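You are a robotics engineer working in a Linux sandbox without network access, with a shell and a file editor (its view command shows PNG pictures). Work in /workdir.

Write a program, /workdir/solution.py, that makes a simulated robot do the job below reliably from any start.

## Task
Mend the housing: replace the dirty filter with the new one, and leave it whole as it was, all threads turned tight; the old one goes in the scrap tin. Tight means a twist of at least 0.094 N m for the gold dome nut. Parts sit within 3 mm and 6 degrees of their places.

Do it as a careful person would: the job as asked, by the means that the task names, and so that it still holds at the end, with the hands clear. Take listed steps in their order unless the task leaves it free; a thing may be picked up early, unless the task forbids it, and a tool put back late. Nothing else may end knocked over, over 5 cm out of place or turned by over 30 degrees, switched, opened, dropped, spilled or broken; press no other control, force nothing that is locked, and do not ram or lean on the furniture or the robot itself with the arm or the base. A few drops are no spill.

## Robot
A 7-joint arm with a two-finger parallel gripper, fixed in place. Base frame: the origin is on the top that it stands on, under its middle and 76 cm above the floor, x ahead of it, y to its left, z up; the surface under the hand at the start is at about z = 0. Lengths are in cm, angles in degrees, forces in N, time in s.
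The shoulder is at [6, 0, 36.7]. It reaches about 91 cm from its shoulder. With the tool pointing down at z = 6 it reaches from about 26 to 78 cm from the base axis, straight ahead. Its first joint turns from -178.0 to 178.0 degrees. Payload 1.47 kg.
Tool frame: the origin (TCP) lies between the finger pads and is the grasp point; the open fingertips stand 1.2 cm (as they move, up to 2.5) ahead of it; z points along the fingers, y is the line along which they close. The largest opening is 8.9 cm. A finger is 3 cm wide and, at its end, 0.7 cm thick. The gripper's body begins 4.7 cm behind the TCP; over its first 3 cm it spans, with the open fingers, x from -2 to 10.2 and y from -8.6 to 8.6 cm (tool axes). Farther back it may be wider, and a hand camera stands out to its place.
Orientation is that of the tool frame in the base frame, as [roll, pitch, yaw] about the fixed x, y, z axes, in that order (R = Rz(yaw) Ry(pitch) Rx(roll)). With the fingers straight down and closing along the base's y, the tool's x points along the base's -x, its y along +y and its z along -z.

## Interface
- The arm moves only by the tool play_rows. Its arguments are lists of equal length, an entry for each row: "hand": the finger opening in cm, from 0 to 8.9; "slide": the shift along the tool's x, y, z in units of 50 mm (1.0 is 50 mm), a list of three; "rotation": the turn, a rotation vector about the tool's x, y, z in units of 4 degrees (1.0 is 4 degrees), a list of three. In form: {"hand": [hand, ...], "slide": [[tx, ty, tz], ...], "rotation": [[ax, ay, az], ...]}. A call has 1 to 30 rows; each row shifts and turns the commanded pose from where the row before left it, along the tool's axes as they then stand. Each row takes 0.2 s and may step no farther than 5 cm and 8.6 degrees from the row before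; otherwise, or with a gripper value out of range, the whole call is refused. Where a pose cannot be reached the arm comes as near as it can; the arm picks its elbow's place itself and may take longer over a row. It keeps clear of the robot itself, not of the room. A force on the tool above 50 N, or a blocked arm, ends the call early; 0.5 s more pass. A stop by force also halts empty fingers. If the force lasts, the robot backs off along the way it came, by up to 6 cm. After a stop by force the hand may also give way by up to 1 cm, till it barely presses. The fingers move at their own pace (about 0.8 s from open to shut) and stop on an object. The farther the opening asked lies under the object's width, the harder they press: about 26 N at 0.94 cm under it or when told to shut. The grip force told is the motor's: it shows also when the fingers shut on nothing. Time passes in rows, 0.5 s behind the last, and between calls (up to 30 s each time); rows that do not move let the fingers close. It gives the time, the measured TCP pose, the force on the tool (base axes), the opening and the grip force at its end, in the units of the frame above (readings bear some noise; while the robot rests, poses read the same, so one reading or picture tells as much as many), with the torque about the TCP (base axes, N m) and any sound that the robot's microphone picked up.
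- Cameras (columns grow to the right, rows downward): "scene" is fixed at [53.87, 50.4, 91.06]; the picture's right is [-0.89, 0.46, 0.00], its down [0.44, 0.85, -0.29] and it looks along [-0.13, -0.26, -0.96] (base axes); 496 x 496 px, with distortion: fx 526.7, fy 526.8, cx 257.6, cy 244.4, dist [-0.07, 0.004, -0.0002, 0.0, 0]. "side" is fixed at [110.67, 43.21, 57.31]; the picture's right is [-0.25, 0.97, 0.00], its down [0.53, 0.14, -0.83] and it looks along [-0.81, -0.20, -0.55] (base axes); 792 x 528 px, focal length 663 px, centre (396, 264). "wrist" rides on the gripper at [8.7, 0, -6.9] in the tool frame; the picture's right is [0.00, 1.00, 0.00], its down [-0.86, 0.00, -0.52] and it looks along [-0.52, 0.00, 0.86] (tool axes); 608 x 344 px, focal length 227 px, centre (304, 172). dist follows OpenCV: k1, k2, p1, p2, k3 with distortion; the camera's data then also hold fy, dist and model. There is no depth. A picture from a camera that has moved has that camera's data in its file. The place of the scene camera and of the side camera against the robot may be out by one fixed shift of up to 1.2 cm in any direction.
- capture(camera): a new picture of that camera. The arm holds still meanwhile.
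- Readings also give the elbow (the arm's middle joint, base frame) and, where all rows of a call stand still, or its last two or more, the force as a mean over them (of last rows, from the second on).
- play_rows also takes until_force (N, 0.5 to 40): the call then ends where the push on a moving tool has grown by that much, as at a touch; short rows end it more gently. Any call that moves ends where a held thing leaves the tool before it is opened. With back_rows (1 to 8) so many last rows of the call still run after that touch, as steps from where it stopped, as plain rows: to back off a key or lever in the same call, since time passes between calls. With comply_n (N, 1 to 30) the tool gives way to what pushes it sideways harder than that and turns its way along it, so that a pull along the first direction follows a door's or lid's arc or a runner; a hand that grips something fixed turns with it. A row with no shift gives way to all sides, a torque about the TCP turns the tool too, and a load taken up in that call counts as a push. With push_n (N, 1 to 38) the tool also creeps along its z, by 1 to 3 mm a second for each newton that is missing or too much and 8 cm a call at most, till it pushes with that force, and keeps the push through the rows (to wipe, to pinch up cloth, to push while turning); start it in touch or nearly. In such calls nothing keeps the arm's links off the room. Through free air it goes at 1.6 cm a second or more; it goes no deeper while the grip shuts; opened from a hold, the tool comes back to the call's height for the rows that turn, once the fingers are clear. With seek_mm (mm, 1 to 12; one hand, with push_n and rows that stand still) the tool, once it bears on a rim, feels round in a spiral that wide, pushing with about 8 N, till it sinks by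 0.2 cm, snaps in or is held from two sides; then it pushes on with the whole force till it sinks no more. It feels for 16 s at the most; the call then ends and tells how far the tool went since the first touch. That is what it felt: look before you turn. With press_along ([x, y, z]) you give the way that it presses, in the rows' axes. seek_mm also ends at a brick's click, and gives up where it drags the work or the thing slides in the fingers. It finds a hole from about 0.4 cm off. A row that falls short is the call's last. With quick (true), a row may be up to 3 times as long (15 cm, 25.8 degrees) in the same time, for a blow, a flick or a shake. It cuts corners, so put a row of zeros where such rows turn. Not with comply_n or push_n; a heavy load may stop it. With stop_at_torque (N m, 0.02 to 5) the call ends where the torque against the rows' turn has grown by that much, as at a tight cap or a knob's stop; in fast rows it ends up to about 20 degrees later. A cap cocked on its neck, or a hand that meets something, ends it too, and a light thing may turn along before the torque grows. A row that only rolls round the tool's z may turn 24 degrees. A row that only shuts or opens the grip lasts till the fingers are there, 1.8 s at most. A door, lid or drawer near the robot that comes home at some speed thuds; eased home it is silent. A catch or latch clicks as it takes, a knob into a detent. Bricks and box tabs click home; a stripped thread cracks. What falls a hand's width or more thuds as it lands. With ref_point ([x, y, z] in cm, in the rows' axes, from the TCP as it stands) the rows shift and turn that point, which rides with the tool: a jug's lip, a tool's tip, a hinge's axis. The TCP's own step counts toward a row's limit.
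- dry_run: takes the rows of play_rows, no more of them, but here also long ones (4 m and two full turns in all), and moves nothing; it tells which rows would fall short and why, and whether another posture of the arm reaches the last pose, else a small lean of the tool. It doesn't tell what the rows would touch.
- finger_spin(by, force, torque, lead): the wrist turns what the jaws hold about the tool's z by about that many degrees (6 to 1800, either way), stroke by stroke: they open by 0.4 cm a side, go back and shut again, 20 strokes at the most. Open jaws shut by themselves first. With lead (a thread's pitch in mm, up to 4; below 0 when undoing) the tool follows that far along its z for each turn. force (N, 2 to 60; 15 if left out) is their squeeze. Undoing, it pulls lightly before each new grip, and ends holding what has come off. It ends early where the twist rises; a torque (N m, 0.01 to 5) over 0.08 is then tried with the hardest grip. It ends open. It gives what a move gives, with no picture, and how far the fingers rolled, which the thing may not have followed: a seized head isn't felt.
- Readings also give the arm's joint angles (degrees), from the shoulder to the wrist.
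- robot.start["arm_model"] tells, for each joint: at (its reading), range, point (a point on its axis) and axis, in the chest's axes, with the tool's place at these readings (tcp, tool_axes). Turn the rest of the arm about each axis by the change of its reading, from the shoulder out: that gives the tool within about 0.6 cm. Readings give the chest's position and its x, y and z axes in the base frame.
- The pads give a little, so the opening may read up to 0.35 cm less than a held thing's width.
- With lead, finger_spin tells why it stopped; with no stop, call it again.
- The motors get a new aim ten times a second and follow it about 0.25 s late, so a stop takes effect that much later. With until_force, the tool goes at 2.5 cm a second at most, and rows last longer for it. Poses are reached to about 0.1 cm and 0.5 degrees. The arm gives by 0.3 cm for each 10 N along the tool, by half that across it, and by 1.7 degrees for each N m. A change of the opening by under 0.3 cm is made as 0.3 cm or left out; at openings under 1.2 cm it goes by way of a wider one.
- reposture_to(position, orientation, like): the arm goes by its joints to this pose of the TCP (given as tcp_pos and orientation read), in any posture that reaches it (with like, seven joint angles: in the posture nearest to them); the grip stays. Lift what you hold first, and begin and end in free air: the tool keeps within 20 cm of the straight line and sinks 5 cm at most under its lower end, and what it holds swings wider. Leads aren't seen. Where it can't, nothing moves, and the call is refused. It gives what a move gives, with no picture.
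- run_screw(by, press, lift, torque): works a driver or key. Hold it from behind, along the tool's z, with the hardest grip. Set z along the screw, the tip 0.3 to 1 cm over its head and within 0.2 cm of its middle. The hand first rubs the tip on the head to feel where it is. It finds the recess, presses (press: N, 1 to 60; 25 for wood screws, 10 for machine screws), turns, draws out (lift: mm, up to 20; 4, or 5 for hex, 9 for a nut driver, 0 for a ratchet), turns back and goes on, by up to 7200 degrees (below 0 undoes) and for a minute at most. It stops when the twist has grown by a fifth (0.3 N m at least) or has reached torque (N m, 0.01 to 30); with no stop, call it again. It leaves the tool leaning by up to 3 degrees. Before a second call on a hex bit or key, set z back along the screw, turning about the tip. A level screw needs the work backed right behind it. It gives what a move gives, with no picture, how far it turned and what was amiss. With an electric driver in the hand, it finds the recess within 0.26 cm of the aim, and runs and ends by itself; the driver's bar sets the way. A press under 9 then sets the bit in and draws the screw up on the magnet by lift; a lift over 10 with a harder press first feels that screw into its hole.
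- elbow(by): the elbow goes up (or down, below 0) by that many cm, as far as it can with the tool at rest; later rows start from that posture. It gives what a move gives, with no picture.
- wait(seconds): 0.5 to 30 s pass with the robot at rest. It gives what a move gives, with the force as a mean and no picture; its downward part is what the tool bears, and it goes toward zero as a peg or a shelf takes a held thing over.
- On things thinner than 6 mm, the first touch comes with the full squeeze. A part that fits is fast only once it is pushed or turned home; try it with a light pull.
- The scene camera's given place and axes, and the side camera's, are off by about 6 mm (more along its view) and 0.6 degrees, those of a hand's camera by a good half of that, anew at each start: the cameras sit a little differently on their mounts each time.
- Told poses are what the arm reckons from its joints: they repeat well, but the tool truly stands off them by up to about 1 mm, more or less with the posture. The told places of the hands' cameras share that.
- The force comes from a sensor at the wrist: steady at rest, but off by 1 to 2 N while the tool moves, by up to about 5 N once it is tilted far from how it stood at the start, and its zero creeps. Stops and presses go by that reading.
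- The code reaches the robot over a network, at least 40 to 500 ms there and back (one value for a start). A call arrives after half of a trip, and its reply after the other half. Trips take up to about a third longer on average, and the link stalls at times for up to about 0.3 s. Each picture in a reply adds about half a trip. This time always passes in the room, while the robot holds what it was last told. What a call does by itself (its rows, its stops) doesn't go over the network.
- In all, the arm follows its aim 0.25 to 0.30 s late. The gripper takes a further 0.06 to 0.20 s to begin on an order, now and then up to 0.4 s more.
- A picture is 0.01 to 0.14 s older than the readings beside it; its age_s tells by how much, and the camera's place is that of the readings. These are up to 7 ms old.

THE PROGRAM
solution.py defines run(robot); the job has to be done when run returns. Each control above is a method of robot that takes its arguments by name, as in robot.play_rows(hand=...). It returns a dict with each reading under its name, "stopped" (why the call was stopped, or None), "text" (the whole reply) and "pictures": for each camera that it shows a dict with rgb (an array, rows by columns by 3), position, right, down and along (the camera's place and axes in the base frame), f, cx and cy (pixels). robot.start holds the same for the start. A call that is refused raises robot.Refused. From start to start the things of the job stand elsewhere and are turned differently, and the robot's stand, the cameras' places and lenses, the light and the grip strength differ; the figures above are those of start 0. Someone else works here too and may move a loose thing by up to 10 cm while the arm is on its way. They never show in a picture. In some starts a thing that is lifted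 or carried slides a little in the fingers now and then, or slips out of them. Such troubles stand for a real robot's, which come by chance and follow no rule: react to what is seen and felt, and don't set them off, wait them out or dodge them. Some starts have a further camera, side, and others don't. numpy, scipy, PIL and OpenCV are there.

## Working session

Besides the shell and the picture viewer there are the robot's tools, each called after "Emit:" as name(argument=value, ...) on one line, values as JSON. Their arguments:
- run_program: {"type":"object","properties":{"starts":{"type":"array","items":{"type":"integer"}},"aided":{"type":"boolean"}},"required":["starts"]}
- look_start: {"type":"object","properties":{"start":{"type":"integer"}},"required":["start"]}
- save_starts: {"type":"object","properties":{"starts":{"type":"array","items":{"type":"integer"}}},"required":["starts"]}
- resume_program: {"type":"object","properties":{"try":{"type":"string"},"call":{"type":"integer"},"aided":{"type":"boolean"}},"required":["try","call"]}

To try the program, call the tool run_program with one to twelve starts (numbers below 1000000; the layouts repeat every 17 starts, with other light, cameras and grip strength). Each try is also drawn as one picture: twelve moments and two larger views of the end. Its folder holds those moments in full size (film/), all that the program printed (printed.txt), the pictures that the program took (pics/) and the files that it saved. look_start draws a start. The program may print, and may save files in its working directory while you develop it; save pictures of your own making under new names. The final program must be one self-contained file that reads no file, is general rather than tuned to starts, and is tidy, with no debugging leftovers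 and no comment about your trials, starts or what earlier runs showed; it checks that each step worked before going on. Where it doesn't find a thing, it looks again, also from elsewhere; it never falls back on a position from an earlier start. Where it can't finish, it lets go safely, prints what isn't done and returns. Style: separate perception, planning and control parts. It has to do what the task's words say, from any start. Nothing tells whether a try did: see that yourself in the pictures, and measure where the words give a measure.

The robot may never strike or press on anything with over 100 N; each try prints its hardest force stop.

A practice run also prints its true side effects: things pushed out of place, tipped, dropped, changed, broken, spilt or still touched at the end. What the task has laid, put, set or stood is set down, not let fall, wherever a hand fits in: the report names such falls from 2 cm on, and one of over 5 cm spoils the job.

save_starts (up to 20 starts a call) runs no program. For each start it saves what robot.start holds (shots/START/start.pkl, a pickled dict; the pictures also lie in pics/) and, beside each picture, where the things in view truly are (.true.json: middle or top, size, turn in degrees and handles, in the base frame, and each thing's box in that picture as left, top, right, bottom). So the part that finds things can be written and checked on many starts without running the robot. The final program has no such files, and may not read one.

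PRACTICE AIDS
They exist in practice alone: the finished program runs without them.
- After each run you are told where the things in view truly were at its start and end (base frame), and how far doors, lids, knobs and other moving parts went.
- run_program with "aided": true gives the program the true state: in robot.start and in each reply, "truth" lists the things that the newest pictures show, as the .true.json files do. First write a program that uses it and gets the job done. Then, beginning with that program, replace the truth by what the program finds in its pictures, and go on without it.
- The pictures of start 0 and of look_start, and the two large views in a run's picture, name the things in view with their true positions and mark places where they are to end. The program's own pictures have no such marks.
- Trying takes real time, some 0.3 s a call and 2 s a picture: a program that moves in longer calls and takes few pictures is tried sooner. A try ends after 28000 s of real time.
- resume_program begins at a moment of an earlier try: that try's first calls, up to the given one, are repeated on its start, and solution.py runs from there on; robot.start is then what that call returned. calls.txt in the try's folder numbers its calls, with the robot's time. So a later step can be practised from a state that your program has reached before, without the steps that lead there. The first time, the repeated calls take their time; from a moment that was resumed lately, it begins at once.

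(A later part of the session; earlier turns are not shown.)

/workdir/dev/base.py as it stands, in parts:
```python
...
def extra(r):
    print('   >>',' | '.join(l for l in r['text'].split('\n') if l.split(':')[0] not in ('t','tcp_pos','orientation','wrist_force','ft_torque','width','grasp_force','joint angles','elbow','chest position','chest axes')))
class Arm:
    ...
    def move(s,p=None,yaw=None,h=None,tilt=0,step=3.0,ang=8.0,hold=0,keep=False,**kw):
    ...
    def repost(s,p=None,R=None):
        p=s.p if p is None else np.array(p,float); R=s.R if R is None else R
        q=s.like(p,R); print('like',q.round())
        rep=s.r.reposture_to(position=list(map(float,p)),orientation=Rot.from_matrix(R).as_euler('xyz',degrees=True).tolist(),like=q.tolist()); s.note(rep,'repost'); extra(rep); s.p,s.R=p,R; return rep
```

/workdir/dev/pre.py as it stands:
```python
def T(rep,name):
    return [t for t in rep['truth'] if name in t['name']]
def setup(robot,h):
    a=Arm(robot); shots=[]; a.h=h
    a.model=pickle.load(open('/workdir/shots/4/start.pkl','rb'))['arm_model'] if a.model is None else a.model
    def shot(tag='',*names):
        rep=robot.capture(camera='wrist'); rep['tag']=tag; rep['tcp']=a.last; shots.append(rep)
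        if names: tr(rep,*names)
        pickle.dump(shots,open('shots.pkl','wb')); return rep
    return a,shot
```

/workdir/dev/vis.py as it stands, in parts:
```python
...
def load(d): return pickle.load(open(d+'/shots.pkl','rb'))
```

Emit:
run_program(starts=[18,19,23,25,26,28], aided=true)

```text
start 18: the program crashed; ended at 186 s after 19 calls; force stops 0; side effects: of nut is still touched; picture: runs/015_start18/film.png
truly, at the start (base frame, cm): new filter middle [28.2, 21.6, 3.2], turned -158.0 degrees; filter housing cap middle [41.2, 19.0, 6.6], turned 180.0 degrees; gold dome nut middle [44.8, 19.0, 8.2], turned 180.0 degrees; gold dome nut middle [37.6, 19.0, 8.2], turned 180.0 degrees; scrap top [64.3, 24.0, 1.6], turned 180.0 degrees; engine side cover middle [47.4, 19.0, 4.9], turned 180.0 degrees; filter leaflet middle [44.0, -4.0, 13.3], turned 180.0 degrees; filter parts board middle [44.0, 20.0, 0.7], turned 180.0 degrees; scrap tin middle [64.3, 24.0, 2.7], turned 180.0 degrees
truly, at the end (base frame, cm): new filter middle [28.2, 21.6, 3.2], turned -158.0 degrees; filter housing cap middle [41.1, 19.0, 6.6], turned 180.0 degrees; gold dome nut middle [44.7, 19.0, 8.2], turned -180.0 degrees; gold dome nut middle [32.3, 10.4, 13.0], turned 120.0 degrees; scrap top [64.3, 24.0, 1.6], turned 180.0 degrees; filter leaflet middle [44.0, -4.0, 13.3], turned 180.0 degrees; filter parts board middle [44.0, 20.0, 0.7], turned 180.0 degrees; engine side cover middle [47.4, 18.9, 4.9], turned 180.0 degrees; scrap tin middle [64.3, 24.0, 2.7], turned 180.0 degrees; crankshaft middle [47.6, -28.2, 12.3], turned 180.0 degrees
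like [ 27.  -2.   0. 114.  -0.  68. -63.]
   >> 
like [ 22. -14.   0. 167.  -0.  28. -68.]
Traceback (most recent call last):
  File "solution.py", line 104, in run
    put('nut',spots[k],-90,3.85,2.6)
    ~~~^^^^^^^^^^^^^^^^^^^^^^^^^^^^^
  File "solution.py", line 91, in put
    hover(p,yaw); look('carried '+nm); a.move(at(p,z+1.5)); a.move(at(p,z-1),until_force=3,step=0.25); a.move(h=op,hold=3); look('put '+nm)
    ~~~~~^^^^^^^
  File "solution.py", line 86, in hover
    if abs(a.last['joint angles'][2])>15: a.repost()
                                          ~~~~~~~~^^
  File "solution.py", line 56, in repost
    rep=s.r.reposture_to(position=list(map(float,p)),orientation=Rot.from_matrix(R).as_euler('xyz',degrees=True).tolist(),like=q.tolist()); s.note(rep,'repost'); extra(rep); s.p,s.R=p,R; return rep
Refused: it found no way there; nothing moved

start 19: the program crashed; ended at 184 s after 19 calls; force stops 0; side effects: of nut is still touched; picture: runs/015_start19/film.png
truly, at the start (base frame, cm): new filter middle [30.3, 24.8, 3.2], turned -52.0 degrees; filter housing cap middle [41.2, 19.0, 6.6], turned 180.0 degrees; gold dome nut middle [44.8, 19.0, 8.2], turned 180.0 degrees; gold dome nut middle [37.6, 19.0, 8.2], turned 180.0 degrees; scrap top [64.3, 24.0, 1.6], turned 180.0 degrees; filter leaflet middle [44.7, -3.4, 13.3], turned 179.0 degrees; main bearing ring middle [47.6, -28.2, 12.6], turned to 0.0 degrees (shut 0.0, open 360.0); crankshaft middle [47.6, -28.2, 12.3], turned 180.0 degrees; engine side cover middle [47.4, 19.0, 4.9], turned 180.0 degrees; connecting rod middle [43.9, -29.1, 9.1], turned to 0.0 degrees (shut 0.0, open 360.0); filter parts board middle [44.0, 20.0, 0.7], turned 180.0 degrees; flywheel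 rotor middle [47.6, -28.2, 2.6], turned 180.0 degrees; cylinder head middle [64.3, -26.7, 4.6], turned 177.0 degrees
truly, at the end (base frame, cm): new filter middle [30.3, 24.8, 3.2], turned -52.0 degrees; filter housing cap middle [41.1, 19.0, 6.6], turned 180.0 degrees; gold dome nut middle [44.7, 19.0, 8.2], turned -180.0 degrees; gold dome nut middle [32.2, 10.5, 13.0], turned 120.0 degrees; scrap top [64.3, 24.0, 1.6], turned 180.0 degrees; filter leaflet middle [44.7, -3.4, 13.3], turned 179.0 degrees; filter parts board middle [44.0, 20.0, 0.7], turned 180.0 degrees; engine side cover middle [47.4, 19.0, 4.9], turned 180.0 degrees; scrap tin middle [64.3, 24.0, 2.7], turned 180.0 degrees; connecting rod middle [43.9, -29.1, 9.1], turned to 0.0 degrees (shut 0.0, open 360.0); main bearing ring middle [47.6, -28.2, 12.6], turned to 0.0 degrees (shut 0.0, open 360.0); crankshaft middle [47.6, -28.2, 12.3], turned 180.0 degrees; flywheel rotor middle [47.6, -28.2, 2.6], turned 180.0 degrees
truly, parts that move: main bearing ring turns from 0 (shut) to 360 (open) degrees: 0 at the start, 0 to 0 on the way, 0 at the end; connecting rod turns from 0 (shut) to 360 (open) degrees: 0 at the start, 0 to 0 on the way, 0 at the end
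like [ 27.  -3.  -0. 114.   0.  68. -63.]
   >> 
like [ 22. -14.   0. 167.   0.  28. -68.]
Traceback (most recent call last):
  File "solution.py", line 104, in run
    put('nut',spots[k],-90,3.85,2.6)
    ~~~^^^^^^^^^^^^^^^^^^^^^^^^^^^^^
  File "solution.py", line 91, in put
    hover(p,yaw); look('carried '+nm); a.move(at(p,z+1.5)); a.move(at(p,z-1),until_force=3,step=0.25); a.move(h=op,hold=3); look('put '+nm)
    ~~~~~^^^^^^^
  File "solution.py", line 86, in hover
    if abs(a.last['joint angles'][2])>15: a.repost()
                                          ~~~~~~~~^^
  File "solution.py", line 56, in repost
    rep=s.r.reposture_to(position=list(map(float,p)),orientation=Rot.from_matrix(R).as_euler('xyz',degrees=True).tolist(),like=q.tolist()); s.note(rep,'repost'); extra(rep); s.p,s.R=p,R; return rep
Refused: it found no way there; nothing moved

start 23: the program ran to its end; ended at 859 s after 169 calls; force stops 0; side effects: none; picture: runs/015_start23/film.png
truly, at the start (base frame, cm): new filter middle [24.2, 18.9, 3.2], turned -135.0 degrees; filter housing cap middle [41.2, 19.0, 6.6], turned 180.0 degrees; gold dome nut middle [44.8, 19.0, 8.2], turned 180.0 degrees; gold dome nut middle [37.6, 19.0, 8.2], turned 180.0 degrees; scrap top [64.3, 24.0, 1.6], turned 180.0 degrees; engine side cover middle [47.4, 19.0, 4.9], turned 180.0 degrees; filter parts board middle [44.0, 20.0, 0.7], turned 180.0 degrees; scrap tin middle [64.3, 24.0, 2.7], turned 180.0 degrees; filter leaflet middle [44.0, -4.0, 13.3], turned 180.0 degrees
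truly, at the end (base frame, cm): new filter middle [40.8, 18.9, 5.0], turned -135.0 degrees; filter housing cap middle [40.9, 18.8, 6.6], turned -180.0 degrees; gold dome nut middle [44.4, 18.9, 8.2], turned 117.0 degrees; gold dome nut middle [37.2, 18.9, 8.2], turned 116.0 degrees; dirty filter middle [64.4, 24.1, 3.6], turned 180.0 degrees; scrap top [64.3, 24.0, 1.6], turned 180.0 degrees; engine side cover middle [47.1, 18.9, 4.9], turned -180.0 degrees; filter parts board middle [44.0, 20.0, 0.7], turned 180.0 degrees; filter leaflet middle [44.0, -4.0, 13.3], turned 180.0 degrees; scrap tin middle [64.3, 24.0, 2.7], turned 180.0 degrees
truly, parts that move: main bearing ring turns from 0 (shut) to 360 (open) degrees: 0 at the start, 0 to 0 on the way, 0 at the end
like [ 27.  -3.   0. 114.  -0.  68. -63.]
   >> 
like [ 31.   1.  -0. 150.   0.  29.  61.]
   >> 
like [ 46.   3.  -0. 148.   0.  29. -44.]
   >> 
like [ 51.  -1.   0. 153.   0.  28. -39.]
   >> 
like [ 46. -19.   0. 170.   0.  28.  46.]
   >> 
like [ 51.  -1.   0. 153.   0.  28. -39.]
   >> 
like [ 26.  11.  -0. 137.  -0.  32. -64.]
   >>

start 25: the program crashed; ended at 192 s after 20 calls; force stops 0; side effects: of nut is still touched; picture: runs/015_start25/film.png
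truly, at the start (base frame, cm): new filter middle [24.6, 20.3, 3.2], turned 134.0 degrees; filter housing cap middle [41.2, 19.0, 6.6], turned 180.0 degrees; gold dome nut middle [44.8, 19.0, 8.2], turned 180.0 degrees; gold dome nut middle [37.6, 19.0, 8.2], turned 180.0 degrees; scrap top [64.3, 24.0, 1.6], turned 180.0 degrees; filter leaflet middle [44.0, -4.0, 13.3], turned 180.0 degrees; main bearing ring middle [47.6, -28.2, 12.6], turned to 0.0 degrees (shut 0.0, open 360.0); crankshaft middle [47.6, -28.2, 12.3], turned 180.0 degrees; connecting rod middle [43.9, -29.1, 9.1], turned to 0.0 degrees (shut 0.0, open 360.0); lower bearing ring middle [47.6, -28.2, 5.6], turned to 0.0 degrees (shut 0.0, open 360.0); flywheel rotor middle [47.6, -28.2, 2.6], turned 180.0 degrees; cylinder head middle [64.3, -26.7, 4.6], turned 177.0 degrees; clutch bolt middle [41.4, -38.1, 4.4], turned -170.0 degrees; engine side cover middle [47.4, 19.0, 4.9], turned 180.0 degrees; clutch bolt middle [37.8, -38.7, 4.4], turned -170.0 degrees; worn clutch spring middle [41.4, -38.1, 2.9], turned -170.0 degrees
truly, at the end (base frame, cm): new filter middle [24.6, 20.3, 3.2], turned 134.0 degrees; filter housing cap middle [41.1, 19.0, 6.6], turned 180.0 degrees; gold dome nut middle [44.7, 19.0, 8.2], turned 180.0 degrees; gold dome nut middle [32.3, 10.5, 12.9], turned 120.0 degrees; scrap top [64.3, 24.0, 1.6], turned 180.0 degrees; filter leaflet middle [44.0, -4.0, 13.3], turned 180.0 degrees; filter parts board middle [44.0, 20.0, 0.7], turned 180.0 degrees; engine side cover middle [47.3, 19.0, 4.9], turned 180.0 degrees; scrap tin middle [64.3, 24.0, 2.7], turned 180.0 degrees; connecting rod middle [43.9, -29.1, 9.1], turned to 0.0 degrees (shut 0.0, open 360.0);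 main bearing ring middle [47.6, -28.2, 12.6], turned to 0.0 degrees (shut 0.0, open 360.0); crankshaft middle [47.6, -28.2, 12.3], turned 180.0 degrees; lower bearing ring middle [47.6, -28.2, 5.6], turned to 0.0 degrees (shut 0.0, open 360.0); flywheel rotor middle [47.6, -28.2, 2.6], turned 180.0 degrees
truly, parts that move: main bearing ring turns from 0 (shut) to 360 (open) degrees: 0 at the start, 0 to 0 on the way, 0 at the end; connecting rod turns from 0 (shut) to 360 (open) degrees: 0 at the start, 0 to 0 on the way, 0 at the end; lower bearing ring turns from 0 (shut) to 360 (open) degrees: 0 at the start, 0 to 0 on the way, 0 at the end
like [ 27.  -3.   0. 114.   0.  68. -63.]
   >> 
like [ 22. -14.  -0. 167.   0.  28. -68.]
Traceback (most recent call last):
  File "solution.py", line 104, in run
    put('nut',spots[k],-90,3.85,2.6)
    ~~~^^^^^^^^^^^^^^^^^^^^^^^^^^^^^
  File "solution.py", line 91, in put
    hover(p,yaw); look('carried '+nm); a.move(at(p,z+1.5)); a.move(at(p,z-1),until_force=3,step=0.25); a.move(h=op,hold=3); look('put '+nm)
    ~~~~~^^^^^^^
  File "solution.py", line 86, in hover
    if abs(a.last['joint angles'][2])>15: a.repost()
                                          ~~~~~~~~^^
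  File "solution.py", line 56, in repost
    rep=s.r.reposture_to(position=list(map(float,p)),orientation=Rot.from_matrix(R).as_euler('xyz',degrees=True).tolist(),like=q.tolist()); s.note(rep,'repost'); extra(rep); s.p,s.R=p,R; return rep
Refused: it found no way there; nothing moved

start 26: the program ran to its end; ended at 807 s after 167 calls; force stops 0; side effects: none; picture: runs/015_start26/film.png
truly, at the start (base frame, cm): new filter middle [27.5, 16.1, 3.2], turned 118.0 degrees; filter housing cap middle [41.2, 19.0, 6.6], turned 180.0 degrees; gold dome nut middle [44.8, 19.0, 8.2], turned 180.0 degrees; gold dome nut middle [37.6, 19.0, 8.2], turned 180.0 degrees; scrap top [64.3, 24.0, 1.6], turned 180.0 degrees; filter leaflet middle [43.3, -3.7, 13.3], turned -179.0 degrees; main bearing ring middle [47.6, -28.2, 12.6], turned to 0.0 degrees (shut 0.0, open 360.0); crankshaft middle [47.6, -28.2, 12.3], turned 180.0 degrees; connecting rod middle [43.9, -29.1, 9.1], turned to 0.0 degrees (shut 0.0, open 360.0); flywheel rotor middle [47.6, -28.2, 2.6], turned 180.0 degrees; cylinder head middle [64.3, -26.7, 4.6], turned 177.0 degrees; engine side cover middle [47.4, 19.0, 4.9], turned 180.0 degrees; clutch bolt middle [41.4, -38.1, 4.4], turned -170.0 degrees; filter parts board middle [44.0, 20.0, 0.7], turned 180.0 degrees; clutch bolt middle [37.8, -38.7, 4.4], turned -170.0 degrees; worn clutch spring middle [41.4, -38.1, 2.9], turned -170.0 degrees
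truly, at the end (base frame, cm): new filter middle [40.9, 18.9, 5.0], turned 119.0 degrees; filter housing cap middle [40.8, 18.9, 6.6], turned -180.0 degrees; gold dome nut middle [44.4, 18.9, 8.2], turned 116.0 degrees; gold dome nut middle [37.2, 18.8, 8.5], turned 159.0 degrees; dirty filter middle [64.3, 23.9, 3.6], turned 180.0 degrees; scrap top [64.3, 24.0, 1.6], turned 180.0 degrees; engine side cover middle [47.1, 18.9, 4.9], turned -180.0 degrees; filter parts board middle [44.0, 20.0, 0.7], turned 180.0 degrees; filter leaflet middle [43.3, -3.7, 13.3], turned -179.0 degrees; scrap tin middle [64.3, 24.0, 2.7], turned 180.0 degrees
truly, parts that move: main bearing ring turns from 0 (shut) to 360 (open) degrees: 0 at the start, 0 to 0 on the way, 0 at the end; connecting rod turns from 0 (shut) to 360 (open) degrees: 0 at the start, 0 to 0 on the way, 0 at the end
like [ 27.  -3.  -0. 114.  -0.  68. -63.]
   >> 
like [ 46.   3.   0. 148.   0.  29. -44.]
   >> 
like [ 51.  -1.  -0. 153.   0.  28. -39.]
   >> 
like [ 28.   6.  -0. 143.   0.  30.  28.]
   >> 
like [ 46.   3.   0. 148.   0.  29. -44.]
   >>

start 28: the program crashed; ended at 190 s after 19 calls; force stops 0; side effects: of nut is still touched; picture: runs/015_start28/film.png
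truly, at the start (base frame, cm): new filter middle [29.3, 24.4, 3.2], turned 106.0 degrees; filter housing cap middle [41.2, 19.0, 6.6], turned 180.0 degrees; gold dome nut middle [44.8, 19.0, 8.2], turned 180.0 degrees; gold dome nut middle [37.6, 19.0, 8.2], turned 180.0 degrees; scrap top [64.3, 24.0, 1.6], turned 180.0 degrees; filter leaflet middle [46.0, -3.2, 13.3], turned -180.0 degrees; engine side cover middle [47.4, 19.0, 4.9], turned 180.0 degrees; filter parts board middle [44.0, 20.0, 0.7], turned 180.0 degrees; main bearing ring middle [47.6, -28.2, 12.6], turned to 0.0 degrees (shut 0.0, open 360.0); crankshaft middle [47.6, -28.2, 12.3], turned 180.0 degrees; connecting rod middle [43.9, -29.1, 9.1], turned to 0.0 degrees (shut 0.0, open 360.0); scrap tin middle [64.3, 24.0, 2.7], turned 180.0 degrees
truly, at the end (base frame, cm): new filter middle [29.3, 24.4, 3.2], turned 106.0 degrees; filter housing cap middle [41.2, 18.9, 6.6], turned -180.0 degrees; gold dome nut middle [44.8, 18.9, 8.2], turned -180.0 degrees; gold dome nut middle [32.2, 10.4, 13.1], turned 120.0 degrees; scrap top [64.3, 24.0, 1.6], turned 180.0 degrees; filter leaflet middle [46.0, -3.2, 13.3], turned -180.0 degrees; filter parts board middle [44.0, 20.0, 0.7], turned 180.0 degrees; engine side cover middle [47.4, 18.9, 4.9], turned -180.0 degrees; scrap tin middle [64.3, 24.0, 2.7], turned 180.0 degrees
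truly, parts that move: main bearing ring turns from 0 (shut) to 360 (open) degrees: 0 at the start, 0 to 0 on the way, 0 at the end; connecting rod turns from 0 (shut) to 360 (open) degrees: 0 at the start, 0 to 0 on the way, 0 at the end
like [ 27.  -3.   0. 114.   0.  68. -63.]
   >> 
like [ 22. -14.   0. 167.   0.  28. -68.]
Traceback (most recent call last):
  File "solution.py", line 104, in run
    put('nut',spots[k],-90,3.85,2.6)
    ~~~^^^^^^^^^^^^^^^^^^^^^^^^^^^^^
  File "solution.py", line 91, in put
    hover(p,yaw); look('carried '+nm); a.move(at(p,z+1.5)); a.move(at(p,z-1),until_force=3,step=0.25); a.move(h=op,hold=3); look('put '+nm)
    ~~~~~^^^^^^^
  File "solution.py", line 86, in hover
    if abs(a.last['joint angles'][2])>15: a.repost()
                                          ~~~~~~~~^^
  File "solution.py", line 56, in repost
    rep=s.r.reposture_to(position=list(map(float,p)),orientation=Rot.from_matrix(R).as_euler('xyz',degrees=True).tolist(),like=q.tolist()); s.note(rep,'repost'); extra(rep); s.p,s.R=p,R; return rep
Refused: it found no way there; nothing moved
```

```bash
cd /workdir; cat > dev/diff.py <<'EOF'
import sys,pickle,numpy as np
# print things that moved while not near the hand, and in-hand offsets
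for d in sys.argv[1:]:
    S=pickle.load(open(d+'/shots.pkl','rb')); print(d); prev={}
    for i,s in enumerate(S):
        p=np.array(s['tcp']['tcp_pos']); out=''
        if s['tcp']['grasp_force']>5:
            t=min([t for t in s['truth'] if 'centre' in t],key=lambda t:np.linalg.norm(np.array(t['centre'])-p+[0,0,2]))
            out=f"{t['name'][-6:]} {(np.array(t['centre'])-p).round(1)} y{(t['yaw']-s['tcp']['orientation'][2])%180:.0f} t{t['tilt']} w{s['tcp']['width']}"
            print('  ',i,s['tag'],out,end=';')
    print()
EOF
python3 dev/diff.py runs/015_start23 runs/015_start26; tail -16 runs/015_start26/log.txt | cut -c1-220; python3 -c "
import pickle
S=pickle.load(open('runs/015_start18/shots.pkl','rb'))
for s in S[-3:]: print(s['tcp']['joint angles'])"
```

```text
runs/015_start23
   3 off me nut [ 0.  0. -2.] y30 t1 w1.29;   4 lift nut me nut [ 0.   0.  -1.9] y30 t0 w1.29;   5 carried nut me nut [-0.   0.1 -1.9] y30 t1 w1.29;   8 off me nut [-0.  -0.  -1.9] y30 t1 w1.29;   9 lift nut me nut [ 0.  -0.  -1.9] y30 t1 w1.29;   10 carried nut me nut [ 0.  -0.  -1.9] y30 t1 w1.29;   14 held cap ng cap [ 0.   0.  -1.7] y0 t0 w5.19;   15 lift cap ng cap [ 0.   0.  -1.7] y0 t0 w5.19;   16 carried cap ng cap [-0.   0.1 -1.6] y0 t0 w5.19;   20 held dirty filter [ 0.  -0.  -3.4] y0 t0 w3.81;   21 lift dirty filter [ 0.  -0.  -3.4] y0 t0 w3.81;   22 carried dirty filter [-0.   0.  -3.4] y0 t0 w3.81;   26 held new filter [ 0.   0.1 -3.4] y45 t0 w3.81;   27 lift new filter [ 0.   0.  -3.4] y45 t0 w3.81;   28 x filter [ 0.   0.  -3.4] y45 t0 w3.81;   29 carried new filter [ 0.   0.1 -3.4] y45 t0 w3.81;   33 held cap ng cap [-0.  -0.  -1.7] y0 t0 w5.19;   34 lift cap ng cap [ 0.   0.1 -1.7] y0 t0 w5.19;   35 x ng cap [-0.1 -0.  -1.9] y175 t0 w5.16;   36 carried cap ng cap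 [-0.1 -0.1 -1.8] y175 t0 w5.16;   40 held nut me nut [-0.  -0.  -1.8] y30 t0 w1.29;   41 lift nut me nut [ 0.  -0.  -1.9] y30 t0 w1.29;   42 carried nut me nut [-0.   0.  -1.9] y30 t0 w1.29;   43 on stud me nut [ 0.  -0.1 -1.9] y30 t0 w1.29;   47 held nut me nut [-0.  -0.  -1.9] y30 t0 w1.32;   48 lift nut me nut [-0.  -0.  -1.9] y30 t0 w1.32;   49 carried nut me nut [-0.  -0.  -1.8] y30 t0 w1.29;   50 on stud me nut [ 0.  -0.  -1.8] y30 t0 w1.29;
runs/015_start26
   3 off me nut [-0.1 -0.  -1.9] y30 t1 w1.3;   4 lift nut me nut [-0.2 -0.1 -1.8] y30 t1 w1.3;   5 carried nut me nut [-0.1  0.  -2. ] y30 t1 w1.3;   8 off me nut [-0.2 -0.1 -1.9] y29 t1 w1.3;   9 lift nut me nut [-0.2  0.  -1.8] y30 t0 w1.3;   10 carried nut me nut [-0.1  0.  -1.9] y30 t0 w1.3;   14 held cap ng cap [ 0.  -0.  -1.7] y0 t0 w5.18;   15 lift cap ng cap [ 0.  -0.  -1.7] y0 t0 w5.18;   16 carried cap ng cap [ 0.1 -0.1 -1.8] y0 t1 w5.18;   20 held dirty filter [ 0.  -0.  -3.5] y0 t0 w3.82;   21 lift dirty filter [ 0.1 -0.  -3.5] y0 t0 w3.82;   22 carried dirty filter [ 0.1 -0.  -3.5] y0 t0 w3.82;   26 held new filter [ 0.1 -0.1 -3.4] y118 t0 w3.74;   27 lift new filter [ 0.  -0.1 -3.5] y118 t0 w3.74;   28 x filter [ 0.  -0.  -3.5] y118 t0 w3.74;   29 carried new filter [-0.  -0.  -3.5] y118 t0 w3.74;   33 held cap ng cap [ 0.  -0.  -1.6] y0 t0 w5.18;   34 lift cap ng cap [ 0.1 -0.  -1.6] y0 t0 w5.18;   35 x ng cap [ 0.1  0.  -1.6] y0 t0 w5.18;   36 carried cap ng cap [ 0.   0.  -1.6] y0 t0 w5.18;   40 held nut me nut [-0.1  0.  -1.9] y30 t1 w1.3;   41 lift nut me nut [-0.1  0.  -1.9] y30 t1 w1.3;   42 carried nut me nut [-0.1  0.1 -1.8] y30 t1 w1.3;   43 on stud me nut [-0.2  0.1 -1.9] y30 t0 w1.3;   47 held nut me nut [-0.1  0.1 -1.9] y30 t0 w1.3;   48 lift nut me nut [-0.1  0.1 -1.9] y30 t0 w1.3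;   49 carried nut me nut [-0.2  0.1 -1.9] y30 t0 w1.3;   50 on stud me nut [-0.2  0.1 -1.9] y30 t0 w1.3;
carried nut 491.7 [37.51, 18.98, 15.02] -90 1.3  | nut [28.2, 27.5, 2.0] y120 t0 ; nut [37.4, 19.1, 13.2] y120 t1 ; cap [41.1, 19.0, 6.6] y180 t0 ; new [41.1, 19.0, 5.0] y118 t0 ; dirty [64.3, 23.9, 3.6] y180 t0 ; cover 
on stud 496.1 [37.57, 18.88, 10.81] -90 1.3 stopped in row 13: the force on the tool | nut [28.2, 27.5, 2.0] y120 t0 ; nut [37.4, 19.0, 8.9] y120 t0 ; cap [41.1, 19.0, 6.6] y-180 t0 ; new [41.1, 18.9, 5.0] y118 t0 ; cove
None 1160.0
the twist at the wrist rose to the torque asked for 241.0
spun 592.9 [37.52, 19.03, 10.09] -172 2.12 the twist at the wrist rose to the torqu | nut [28.2, 27.5, 2.0] y120 t0 ; nut [37.4, 19.0, 8.5] y158 t0 ; cap [41.0, 19.0, 6.6] y180 t0 ; new [41.0, 18.9, 5.0] y118 t0 ; cover 
over nut 596.9 [28.16, 27.43, 14.98] -90 2.63  | nut [28.2, 27.5, 2.0] y120 t0 ; nut [37.4, 19.0, 8.5] y158 t0 ; cap [41.0, 19.0, 6.6] y180 t0 ; new [41.0, 18.9, 5.0] y118 t0 ; cover [47.2, 18.9, 4.9] y180 t0
near nut 598.4 [28.12, 27.4, 6.87] -90 2.63  | nut [28.2, 27.5, 2.0] y120 t0 ; nut [37.4, 19.0, 8.5] y158 t0 ; cap [41.0, 19.0, 6.6] y180 t0 ; new [41.0, 18.9, 5.0] y118 t0 ; cover [47.2, 18.9, 4.9] y180 t0
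held nut 603.4 [28.12, 27.4, 3.89] -90 1.3  | nut [28.0, 27.5, 2.0] y120 t0 ; nut [37.4, 19.0, 8.5] y158 t0 ; cap [41.0, 19.0, 6.6] y180 t0 ; new [41.0, 18.9, 5.0] y118 t0 ; cover [47.2, 18.9, 4.9] y180 t0
lift nut 605.0 [28.13, 27.39, 7.92] -90 1.3  | nut [28.0, 27.5, 6.0] y120 t0 ; nut [37.4, 19.0, 8.5] y158 t0 ; cap [41.0, 19.0, 6.6] y180 t0 ; new [41.0, 18.9, 5.0] y118 t0 ; cover [47.2, 18.9, 4.9] y180 t0
carried nut 608.5 [44.78, 19.03, 15.0] -90 1.3  | nut [44.6, 19.1, 13.1] y120 t0 ; nut [37.4, 19.0, 8.5] y158 t0 ; cap [41.0, 19.0, 6.6] y180 t0 ; new [41.0, 18.9, 5.0] y118 t0 ; dirty [64.3, 23.9, 3.6] y180 t0 ; cover [
on stud 612.7 [44.67, 18.82, 10.85] -90 1.3 stopped in row 11: the force on the tool | nut [44.5, 18.9, 8.9] y120 t0 ; nut [37.3, 18.9, 8.5] y158 t0 ; cap [40.9, 18.9, 6.6] y180 t0 ; new [41.0, 18.9, 5.0] y118 t0 ; dirty
None 1160.0
None 630.0
the twist at the wrist rose to the torque asked for 303.0
spun 803.0 [44.58, 18.95, 10.15] -94 2.12 the twist at the wrist rose to the torqu | nut [44.4, 18.9, 8.2] y116 t0 ; nut [37.2, 18.8, 8.5] y159 t0 ; cap [40.8, 18.9, 6.6] y-180 t0 ; new [40.9, 18.9, 5.0] y119 t0 ; dirty 
end 807.1 [41.08, 19.03, 15.0] -180 2.63  | nut [44.4, 18.9, 8.2] y116 t0 ; nut [37.2, 18.8, 8.5] y159 t0 ; cap [40.8, 18.9, 6.6] y-180 t0 ; new [40.9, 18.9, 5.0] y119 t0 ; cover [47.1, 18.9, 4.9] y-180 t0
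[22.3, 1.3, 8.6, 149.7, -0.3, 29.1, 61.6]
[-31.1, 16.5, 57.3, 148.4, -32.8, 26.4, -175.3]
[-48.2, 11.0, 76.4, 149.3, -21.9, 29.9, -175.3]
```

```bash
cd /workdir; sed -i "s/; print('like',q.round())//; s/s.note(rep,'repost'); extra(rep);/s.note(rep,'repost');/" dev/base.py; cat > dev/e13.py <<'EOF'
def run(robot):
    a,shot=setup(robot,8.9); a.verbose=False
    def at(p,z): return np.array([p[0],p[1],z])
    def f():
        t=T(a.last,'new filter')
        return t[0] if t else None
    c=np.array(T(robot.start,'cap')[0]['centre'])
    a.move([a.p[0],a.p[1],36]); a.move(at(c+[-8,2,0],30),-90); a.repost(); s=shot(); t=T(s,'new filter')[0]; p=np.array(t['centre'])
    for k in range(6):
        a.move(at(p,12),-180,h=5.5); s=shot(); t=T(s,'new filter')[0]; q=np.array(t['centre'])
        if np.linalg.norm(q-p)>0.4: print(k,'MOVED',p,q,t['tilt'])
        if t['tilt']>5: break
        a.move(at(q,12)); a.move(at(q,6.6),until_force=5); a.move(h=2.8,hold=4); t=f(); o0=np.array(t['centre'])-a.last['tcp_pos']; y0=t['yaw']-a.yaw
        if np.linalg.norm(np.array(t['centre'])-q)>0.4: print(k,'MOVED LATE',q,t['centre'])
        p=c+[-12,(-1)**k*5,0]
        for j,g in enumerate((at(q,14),at(c,14),at(p,14),at(p,8))):
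            r=a.move(g); t=f(); o=np.array(t['centre'])-a.last['tcp_pos']
            if np.linalg.norm(o-o0)>0.15 or t['tilt']>1 or abs((t['yaw']-a.yaw-y0+180)%360-180)>2:
                print(k,j,r['t'],'SLIP',(o-o0).round(1),t['tilt'],round((t['yaw']-a.yaw-y0+180)%360-180),r['width'],r['stopped'],t['centre']); o0=o; y0=t['yaw']-a.yaw; shot('slip')
            if r['width']<3.3: break
        if r['width']>3.3: a.move(at(p,5.5),until_force=3,step=0.3)
        else: extra(r); robot.wait(seconds=1); t=T(shot('drop'),'new filter'); print(t); p=np.array(t[0]['centre'])
        a.move(h=5.5,hold=3); a.move(at(a.p,14))
EOF
cat dev/base.py dev/pre.py dev/e13.py > solution.py
```

```text
(no output)
```

Emit:
run_program(starts=[35,38,40,42,49,50,52,55], aided=true)

```text
start 35: the program ran to its end; ended at 28 s after 21 calls; force stops 0; side effects: none; picture: runs/016_start35/film.png
truly, at the start (base frame, cm): new filter middle [28.2, 21.6, 3.2], turned -158.0 degrees; filter housing cap middle [41.2, 19.0, 6.6], turned 180.0 degrees; gold dome nut middle [44.8, 19.0, 8.2], turned 180.0 degrees; gold dome nut middle [37.6, 19.0, 8.2], turned 180.0 degrees; scrap top [64.3, 24.0, 1.6], turned 180.0 degrees; filter leaflet middle [44.0, -4.0, 13.3], turned 180.0 degrees; engine side cover middle [47.4, 19.0, 4.9], turned 180.0 degrees; filter parts board middle [44.0, 20.0, 0.7], turned 180.0 degrees; scrap tin middle [64.3, 24.0, 2.7], turned 180.0 degrees; crankshaft middle [47.6, -28.2, 12.3], turned 180.0 degrees
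truly, at the end (base frame, cm): new filter middle [28.9, 24.3, 3.1], turned -90.0 degrees; filter housing cap middle [41.2, 19.0, 6.6], turned 180.0 degrees; gold dome nut middle [44.8, 19.0, 8.2], turned 180.0 degrees; gold dome nut middle [37.6, 19.0, 8.2], turned 180.0 degrees; scrap top [64.3, 24.0, 1.6], turned 180.0 degrees; filter parts board middle [44.0, 20.0, 0.7], turned 180.0 degrees; engine side cover middle [47.4, 19.0, 4.9], turned 180.0 degrees; filter leaflet middle [44.0, -4.0, 13.3], turned 180.0 degrees; scrap tin middle [64.3, 24.0, 2.7], turned 180.0 degrees
0 1 18.4 SLIP [-1.4 -0.   0.8] 67 9 3.73 None [39.9, 19.0, 11.4]
0 2 20.8 SLIP [ 0.1  0.  -0. ] 67 0 3.73 None [28.0, 24.0, 11.4]
0 3 21.9 SLIP [-0.   0.   0.1] 67 0 3.73 None [28.0, 24.1, 5.4]
1 MOVED [29.2 24.   6.6] [28.9 24.3  3.1] 90

start 38: the program ran to its end; ended at 74 s after 51 calls; force stops 0; side effects: none; picture: runs/016_start38/film.png
truly, at the start (base frame, cm): new filter middle [33.0, 25.4, 3.2], turned -91.0 degrees; filter housing cap middle [41.2, 19.0, 6.6], turned 180.0 degrees; gold dome nut middle [44.8, 19.0, 8.2], turned 180.0 degrees; gold dome nut middle [37.6, 19.0, 8.2], turned 180.0 degrees; scrap top [64.3, 24.0, 1.6], turned 180.0 degrees; main bearing ring middle [47.6, -28.2, 12.6], turned to 0.0 degrees (shut 0.0, open 360.0); filter leaflet middle [44.0, -4.0, 13.3], turned 180.0 degrees; crankshaft middle [47.6, -28.2, 12.3], turned 180.0 degrees; connecting rod middle [43.9, -29.1, 9.1], turned to 0.0 degrees (shut 0.0, open 360.0); lower bearing ring middle [47.6, -28.2, 5.6], turned to 0.0 degrees (shut 0.0, open 360.0); flywheel rotor middle [47.6, -28.2, 2.6], turned 180.0 degrees; cylinder head middle [64.3, -26.7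, 4.6], turned 177.0 degrees; clutch bolt middle [41.4, -38.1, 4.4], turned -170.0 degrees; clutch bolt middle [37.8, -38.7, 4.4], turned -170.0 degrees; worn clutch spring middle [41.4, -38.1, 2.9], turned -170.0 degrees; lifter bearing ring middle [39.9, -40.2, 4.7], turned to 0.0 degrees (shut 0.0, open 360.0)
truly, at the end (base frame, cm): new filter middle [28.9, 24.6, 3.1], turned -90.0 degrees; filter housing cap middle [41.2, 18.8, 6.6], turned -179.0 degrees; gold dome nut middle [44.8, 18.8, 8.2], turned -179.0 degrees; gold dome nut middle [37.6, 18.7, 8.2], turned -179.0 degrees; scrap top [64.3, 24.0, 1.6], turned 180.0 degrees; filter parts board middle [44.0, 20.0, 0.7], turned 180.0 degrees; engine side cover middle [47.4, 18.9, 4.9], turned -179.0 degrees; filter leaflet middle [44.0, -4.0, 13.3], turned 180.0 degrees; scrap tin middle [64.3, 24.0, 2.7], turned 180.0 degrees
truly, parts that move: main bearing ring turns from 0 (shut) to 360 (open) degrees: 0 at the start, 0 to 0 on the way, 0 at the end; connecting rod turns from 0 (shut) to 360 (open) degrees: 0 at the start, 0 to 0 on the way, 0 at the end; lower bearing ring turns from 0 (shut) to 360 (open) degrees: 0 at the start, 0 to 0 on the way, 0 at the end; lifter bearing ring turns from 0 (shut) to 360 (open) degrees: 0 at the start, 0 to 0 on the way, 0 at the end
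0 2 26.5 SLIP [ 0.7 -0.1  0.1] 28 0 3.8 None [29.8, 24.0, 10.7]
0 3 28.0 SLIP [0.  0.  0.1] 28 0 3.8 None [29.9, 24.0, 4.8]
1 MOVED [29.2 24.   6.6] [31.2 24.1  3.2] 0
1 1 43.6 SLIP [-0.2 -0.   0. ] 9 -1 3.8 None [41.0, 18.9, 10.6]
1 2 45.7 SLIP [0.2 0.1 0. ] 2 0 3.8 None [29.2, 14.0, 10.7]
1 3 47.2 SLIP [-0.  0.  0.] 2 0 3.8 None [29.2, 14.0, 4.7]
2 MOVED [29.2 14.   6.6] [29.2 14.   3.2] 0
2 1 63.5 SLIP [-1.2  0.   0.9] 67 0 3.8 None [40.0, 19.1, 11.4]
2 2 65.6 SLIP [-0.  -0.1 -0. ] 67 0 3.8 None [27.9, 24.0, 11.4]
2 3 67.2 SLIP [-0.   0.  -0.1] 67 0 3.8 None [28.0, 24.1, 5.4]
3 MOVED [29.2 24.   6.6] [28.9 24.6  3.1] 90

start 40: the program ran to its end; ended at 29 s after 21 calls; force stops 0; side effects: none; picture: runs/016_start40/film.png
truly, at the start (base frame, cm): new filter middle [24.2, 18.9, 3.2], turned -135.0 degrees; filter housing cap middle [41.2, 19.0, 6.6], turned 180.0 degrees; gold dome nut middle [44.8, 19.0, 8.2], turned 180.0 degrees; gold dome nut middle [37.6, 19.0, 8.2], turned 180.0 degrees; scrap top [64.3, 24.0, 1.6], turned 180.0 degrees; filter leaflet middle [44.0, -4.0, 13.3], turned 180.0 degrees; engine side cover middle [47.4, 19.0, 4.9], turned 180.0 degrees; filter parts board middle [44.0, 20.0, 0.7], turned 180.0 degrees; main bearing ring middle [47.6, -28.2, 12.6], turned to 0.0 degrees (shut 0.0, open 360.0); crankshaft middle [47.6, -28.2, 12.3], turned 180.0 degrees; scrap tin middle [64.3, 24.0, 2.7], turned 180.0 degrees; connecting rod middle [43.9, -29.1, 9.1], turned to 0.0 degrees (shut 0.0, open 360.0); flywheel rotor middle [47.6, -28.2, 2.6], turned 180.0 degrees; cylinder head middle [64.3, -26.7, 4.6], turned 177.0 degrees
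truly, at the end (base frame, cm): new filter middle [28.9, 23.9, 3.1], turned -90.0 degrees; filter housing cap middle [41.2, 19.0, 6.6], turned 180.0 degrees; gold dome nut middle [44.8, 19.0, 8.2], turned 180.0 degrees; gold dome nut middle [37.6, 19.0, 8.2], turned 180.0 degrees; scrap top [64.3, 24.0, 1.6], turned 180.0 degrees; filter parts board middle [44.0, 20.0, 0.7], turned 180.0 degrees; engine side cover middle [47.4, 19.0, 4.9], turned 180.0 degrees; filter leaflet middle [44.0, -4.0, 13.3], turned 180.0 degrees; scrap tin middle [64.3, 24.0, 2.7], turned 180.0 degrees
truly, parts that move: main bearing ring turns from 0 (shut) to 360 (open) degrees: 0 at the start, 0 to 0 on the way, 0 at the end; connecting rod turns from 0 (shut) to 360 (open) degrees: 0 at the start, 0 to 0 on the way, 0 at the end
0 1 18.9 SLIP [-1.2  0.1  0.7] 67 24 3.81 None [39.9, 19.1, 11.4]
0 2 21.5 SLIP [-0.  -0.1  0.1] 67 0 3.81 None [28.0, 24.0, 11.4]
0 3 22.7 SLIP [0.1 0.1 0. ] 67 0 3.81 None [28.0, 24.0, 5.4]
1 MOVED [29.2 24.   6.6] [28.9 23.9  3.1] 90

start 42: the program ran to its end; ended at 31 s after 22 calls; force stops 0; side effects: none; picture: runs/016_start42/film.png
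truly, at the start (base frame, cm): new filter middle [24.6, 20.3, 3.2], turned 134.0 degrees; filter housing cap middle [41.2, 19.0, 6.6], turned 180.0 degrees; gold dome nut middle [44.8, 19.0, 8.2], turned -180.0 degrees; gold dome nut middle [37.6, 19.0, 8.2], turned -180.0 degrees; scrap top [64.3, 24.0, 1.6], turned 180.0 degrees; main bearing ring middle [47.6, -28.2, 12.6], turned to 0.0 degrees (shut 0.0, open 360.0); crankshaft middle [47.6, -28.2, 12.3], turned 180.0 degrees; filter leaflet middle [44.0, -4.0, 13.3], turned -180.0 degrees; connecting rod middle [43.9, -29.1, 9.1], turned to 0.0 degrees (shut 0.0, open 360.0); flywheel rotor middle [47.6, -28.2, 2.6], turned 180.0 degrees; clutch bolt middle [41.4, -38.1, 4.4], turned -170.0 degrees; cylinder head middle [64.3, -26.7, 4.6], turned 177.0 degrees; clutch bolt middle [37.8, -38.7, 4.4], turned -170.0 degrees; worn clutch spring middle [41.4, -38.1, 2.9], turned -170.0 degrees; lifter bearing ring middle [39.9, -40.2, 4.7], turned to 0.0 degrees (shut 0.0, open 360.0); clutch lifter plate middle [39.8, -40.2, 4.7], turned -170.0 degrees
truly, at the end (base frame, cm): new filter middle [28.9, 24.8, 3.1], turned 89.0 degrees; filter housing cap middle [41.2, 19.0, 6.6], turned 180.0 degrees; gold dome nut middle [44.8, 19.0, 8.2], turned -180.0 degrees; gold dome nut middle [37.6, 19.0, 8.2], turned -180.0 degrees; scrap top [64.3, 24.0, 1.6], turned 180.0 degrees; filter parts board middle [44.0, 20.0, 0.7], turned 180.0 degrees; engine side cover middle [47.4, 19.0, 4.9], turned 180.0 degrees; filter leaflet middle [44.0, -4.0, 13.3], turned -180.0 degrees; scrap tin middle [64.3, 24.0, 2.7], turned 180.0 degrees
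truly, parts that move: main bearing ring turns from 0 (shut) to 360 (open) degrees: 0 at the start, 0 to 0 on the way, 0 at the end; connecting rod turns from 0 (shut) to 360 (open) degrees: 0 at the start, 0 to 0 on the way, 0 at the end; lifter bearing ring turns from 0 (shut) to 360 (open) degrees: 0 at the start, 0 to 0 on the way, 0 at the end
0 1 22.1 SLIP [-1.3 -0.   0.9] 67 -27 3.8 None [40.0, 18.9, 11.4]
0 2 23.8 SLIP [-0.  0. -0.] 67 0 3.8 None [27.9, 23.9, 11.4]
0 3 24.9 SLIP [0.1 0.  0. ] 67 0 3.8 None [28.0, 24.1, 5.5]
1 MOVED [29.2 24.   6.6] [28.9 24.8  3.1] 90

start 49: the program ran to its end; ended at 33 s after 22 calls; force stops 0; side effects: none; picture: runs/016_start49/film.png
truly, at the start (base frame, cm): new filter middle [29.6, 17.2, 3.2], turned 37.0 degrees; filter housing cap middle [41.2, 19.0, 6.6], turned 180.0 degrees; gold dome nut middle [44.8, 19.0, 8.2], turned 180.0 degrees; gold dome nut middle [37.6, 19.0, 8.2], turned 180.0 degrees; scrap top [64.3, 24.0, 1.6], turned 180.0 degrees; main bearing ring middle [47.6, -28.2, 12.6], turned to 0.0 degrees (shut 0.0, open 360.0); crankshaft middle [47.6, -28.2, 12.3], turned 180.0 degrees; connecting rod middle [43.9, -29.1, 9.1], turned to 0.0 degrees (shut 0.0, open 360.0); filter leaflet middle [45.1, -3.4, 13.3], turned 179.0 degrees; flywheel rotor middle [47.6, -28.2, 2.6], turned 180.0 degrees; cylinder head middle [64.3, -26.7, 4.6], turned 177.0 degrees; clutch bolt middle [41.4, -38.1, 4.4], turned -170.0 degrees; crumpled paper wrapper middle [56.3, -35.1, 1.2], its own corners [[59.1, -33.4, 1.6], [53.5, -33.1, 0.6], [53.5, -36.6, 0.9], [58.7, -37.0, 2.2]], 66% lying open; worn clutch spring middle [41.4, -38.1, 2.9], turned -170.0 degrees; lifter bearing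 ring middle [39.9, -40.2, 4.7], turned to 0.0 degrees (shut 0.0, open 360.0); clutch lifter plate middle [39.8, -40.2, 4.7], turned -170.0 degrees
truly, at the end (base frame, cm): new filter middle [28.9, 24.1, 3.1], turned 90.0 degrees; filter housing cap middle [41.2, 19.0, 6.6], turned 180.0 degrees; gold dome nut middle [44.8, 19.0, 8.2], turned 180.0 degrees; gold dome nut middle [37.6, 19.0, 8.2], turned 180.0 degrees; scrap top [64.3, 24.0, 1.6], turned 180.0 degrees; filter parts board middle [44.0, 20.0, 0.7], turned 180.0 degrees; engine side cover middle [47.4, 19.0, 4.9], turned 180.0 degrees; filter leaflet middle [45.1, -3.4, 13.3], turned 179.0 degrees; scrap tin middle [64.3, 24.0, 2.7], turned 180.0 degrees
truly, parts that move: main bearing ring turns from 0 (shut) to 360 (open) degrees: 0 at the start, 0 to 0 on the way, 0 at the end; connecting rod turns from 0 (shut) to 360 (open) degrees: 0 at the start, 0 to 0 on the way, 0 at the end; lifter bearing ring turns from 0 (shut) to 360 (open) degrees: 0 at the start, 0 to 0 on the way, 0 at the end
0 1 22.8 SLIP [-1.3  0.1  0.7] 68 23 3.72 None [39.9, 19.0, 11.3]
0 2 24.7 SLIP [ 0.  -0.1 -0. ] 68 0 3.72 None [27.9, 24.0, 11.3]
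0 3 26.0 SLIP [0.1 0.  0.1] 68 0 3.72 None [28.0, 24.0, 5.4]
1 MOVED [29.2 24.   6.6] [28.9 24.1  3.1] 90

start 50: the program ran to its end; ended at 31 s after 21 calls; force stops 0; side effects: none; picture: runs/016_start50/film.png
truly, at the start (base frame, cm): new filter middle [27.9, 22.5, 3.2], turned 45.0 degrees; filter housing cap middle [41.2, 19.0, 6.6], turned 180.0 degrees; gold dome nut middle [44.8, 19.0, 8.2], turned 180.0 degrees; gold dome nut middle [37.6, 19.0, 8.2], turned 180.0 degrees; scrap top [64.3, 24.0, 1.6], turned 180.0 degrees; engine side cover middle [47.4, 19.0, 4.9], turned 180.0 degrees; filter parts board middle [44.0, 20.0, 0.7], turned 180.0 degrees; filter leaflet middle [44.0, -4.0, 13.3], turned 180.0 degrees; scrap tin middle [64.3, 24.0, 2.7], turned 180.0 degrees
truly, at the end (base frame, cm): new filter middle [29.0, 23.9, 3.1], turned 90.0 degrees; filter housing cap middle [41.2, 19.0, 6.6], turned 180.0 degrees; gold dome nut middle [44.8, 19.0, 8.2], turned 180.0 degrees; gold dome nut middle [37.6, 19.0, 8.2], turned 180.0 degrees; scrap top [64.3, 24.0, 1.6], turned 180.0 degrees; filter parts board middle [44.0, 20.0, 0.7], turned 180.0 degrees; engine side cover middle [47.4, 19.0, 4.9], turned 180.0 degrees; filter leaflet middle [44.0, -4.0, 13.3], turned 180.0 degrees; scrap tin middle [64.3, 24.0, 2.7], turned 180.0 degrees
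0 1 19.4 SLIP [-1.2 -0.   0.8] 65 13 3.72 None [39.9, 19.1, 11.4]
0 2 22.4 SLIP [-0.   0.1  0. ] 65 0 3.72 None [28.0, 24.1, 11.5]
0 3 24.0 SLIP [-0.1 -0.  -0. ] 65 0 3.72 None [27.9, 24.1, 5.4]
1 MOVED [29.2 24.   6.6] [29.  23.9  3.1] 90

start 52: the program ran to its end; ended at 27 s after 21 calls; force stops 0; side effects: none; picture: runs/016_start52/film.png
truly, at the start (base frame, cm): new filter middle [28.2, 21.6, 3.2], turned -158.0 degrees; filter housing cap middle [41.2, 19.0, 6.6], turned 180.0 degrees; gold dome nut middle [44.8, 19.0, 8.2], turned 180.0 degrees; gold dome nut middle [37.6, 19.0, 8.2], turned 180.0 degrees; scrap top [64.3, 24.0, 1.6], turned 180.0 degrees; filter parts board middle [44.0, 20.0, 0.7], turned 180.0 degrees; engine side cover middle [47.4, 19.0, 4.9], turned 180.0 degrees; filter leaflet middle [44.0, -4.0, 13.3], turned 180.0 degrees; scrap tin middle [64.3, 24.0, 2.7], turned 180.0 degrees
truly, at the end (base frame, cm): new filter middle [28.8, 24.2, 3.1], turned -90.0 degrees; filter housing cap middle [41.2, 19.0, 6.6], turned 180.0 degrees; gold dome nut middle [44.8, 19.0, 8.2], turned 180.0 degrees; gold dome nut middle [37.6, 19.0, 8.2], turned 180.0 degrees; scrap top [64.3, 24.0, 1.6], turned 180.0 degrees; filter parts board middle [44.0, 20.0, 0.7], turned 180.0 degrees; engine side cover middle [47.4, 19.0, 4.9], turned 180.0 degrees; filter leaflet middle [44.0, -4.0, 13.3], turned 180.0 degrees; scrap tin middle [64.3, 24.0, 2.7], turned 180.0 degrees
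0 1 17.7 SLIP [-1.3 -0.1  0.8] 67 10 3.76 None [39.8, 19.0, 11.4]
0 2 20.1 SLIP [-0. -0.  0.] 67 0 3.76 None [27.8, 24.0, 11.5]
0 3 21.4 SLIP [ 0.   0.  -0.1] 67 0 3.76 None [27.9, 24.0, 5.4]
1 MOVED [29.2 24.   6.6] [28.8 24.2  3.1] 90

start 55: the program ran to its end; ended at 78 s after 50 calls; force stops 0; side effects: none; picture: runs/016_start55/film.png
truly, at the start (base frame, cm): new filter middle [33.0, 25.4, 3.2], turned -91.0 degrees; filter housing cap middle [41.2, 19.0, 6.6], turned 180.0 degrees; gold dome nut middle [44.8, 19.0, 8.2], turned 180.0 degrees; gold dome nut middle [37.6, 19.0, 8.2], turned 180.0 degrees; scrap top [64.3, 24.0, 1.6], turned 180.0 degrees; filter leaflet middle [44.0, -4.0, 13.3], turned 180.0 degrees; engine side cover middle [47.4, 19.0, 4.9], turned 180.0 degrees; filter parts board middle [44.0, 20.0, 0.7], turned 180.0 degrees; scrap tin middle [64.3, 24.0, 2.7], turned 180.0 degrees
truly, at the end (base frame, cm): new filter middle [28.9, 24.0, 3.1], turned -90.0 degrees; filter housing cap middle [41.2, 18.9, 6.6], turned -180.0 degrees; gold dome nut middle [44.8, 18.9, 8.2], turned -180.0 degrees; gold dome nut middle [37.6, 18.8, 8.2], turned -180.0 degrees; scrap top [64.3, 24.0, 1.6], turned 180.0 degrees; filter parts board middle [44.0, 20.0, 0.7], turned 180.0 degrees; engine side cover middle [47.4, 18.9, 4.9], turned -180.0 degrees; filter leaflet middle [44.0, -4.0, 13.3], turned 180.0 degrees; scrap tin middle [64.3, 24.0, 2.7], turned 180.0 degrees
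0 2 22.8 SLIP [0.8 0.  0.2] 32 0 3.8 None [30.0, 24.1, 10.8]
0 3 24.7 SLIP [-0.1 -0.1 -0. ] 32 0 3.8 None [30.0, 24.0, 4.8]
1 MOVED [29.2 24.   6.6] [31.4 24.   3.2] 0
1 1 42.6 SLIP [-0.4  0.   0.1] 17 -2 3.8 None [40.8, 19.0, 10.7]
1 2 45.1 SLIP [ 0.3  0.1 -0. ] 4 0 3.8 None [29.1, 14.1, 10.7]
1 3 47.0 SLIP [-0. -0. -0.] 4 0 3.8 None [29.1, 14.1, 4.7]
2 MOVED [29.2 14.   6.6] [29.1 14.   3.2] 0
2 1 65.0 SLIP [-1.4 -0.   0.9] 66 -2 3.72 None [39.9, 19.0, 11.4]
2 2 67.5 SLIP [-0.  0. -0.] 65 0 3.72 None [27.8, 24.0, 11.4]
2 3 69.4 SLIP [-0.  0.  0.] 66 0 3.72 None [27.8, 24.1, 5.4]
3 MOVED [29.2 24.   6.6] [28.9 24.   3.1] 90
```

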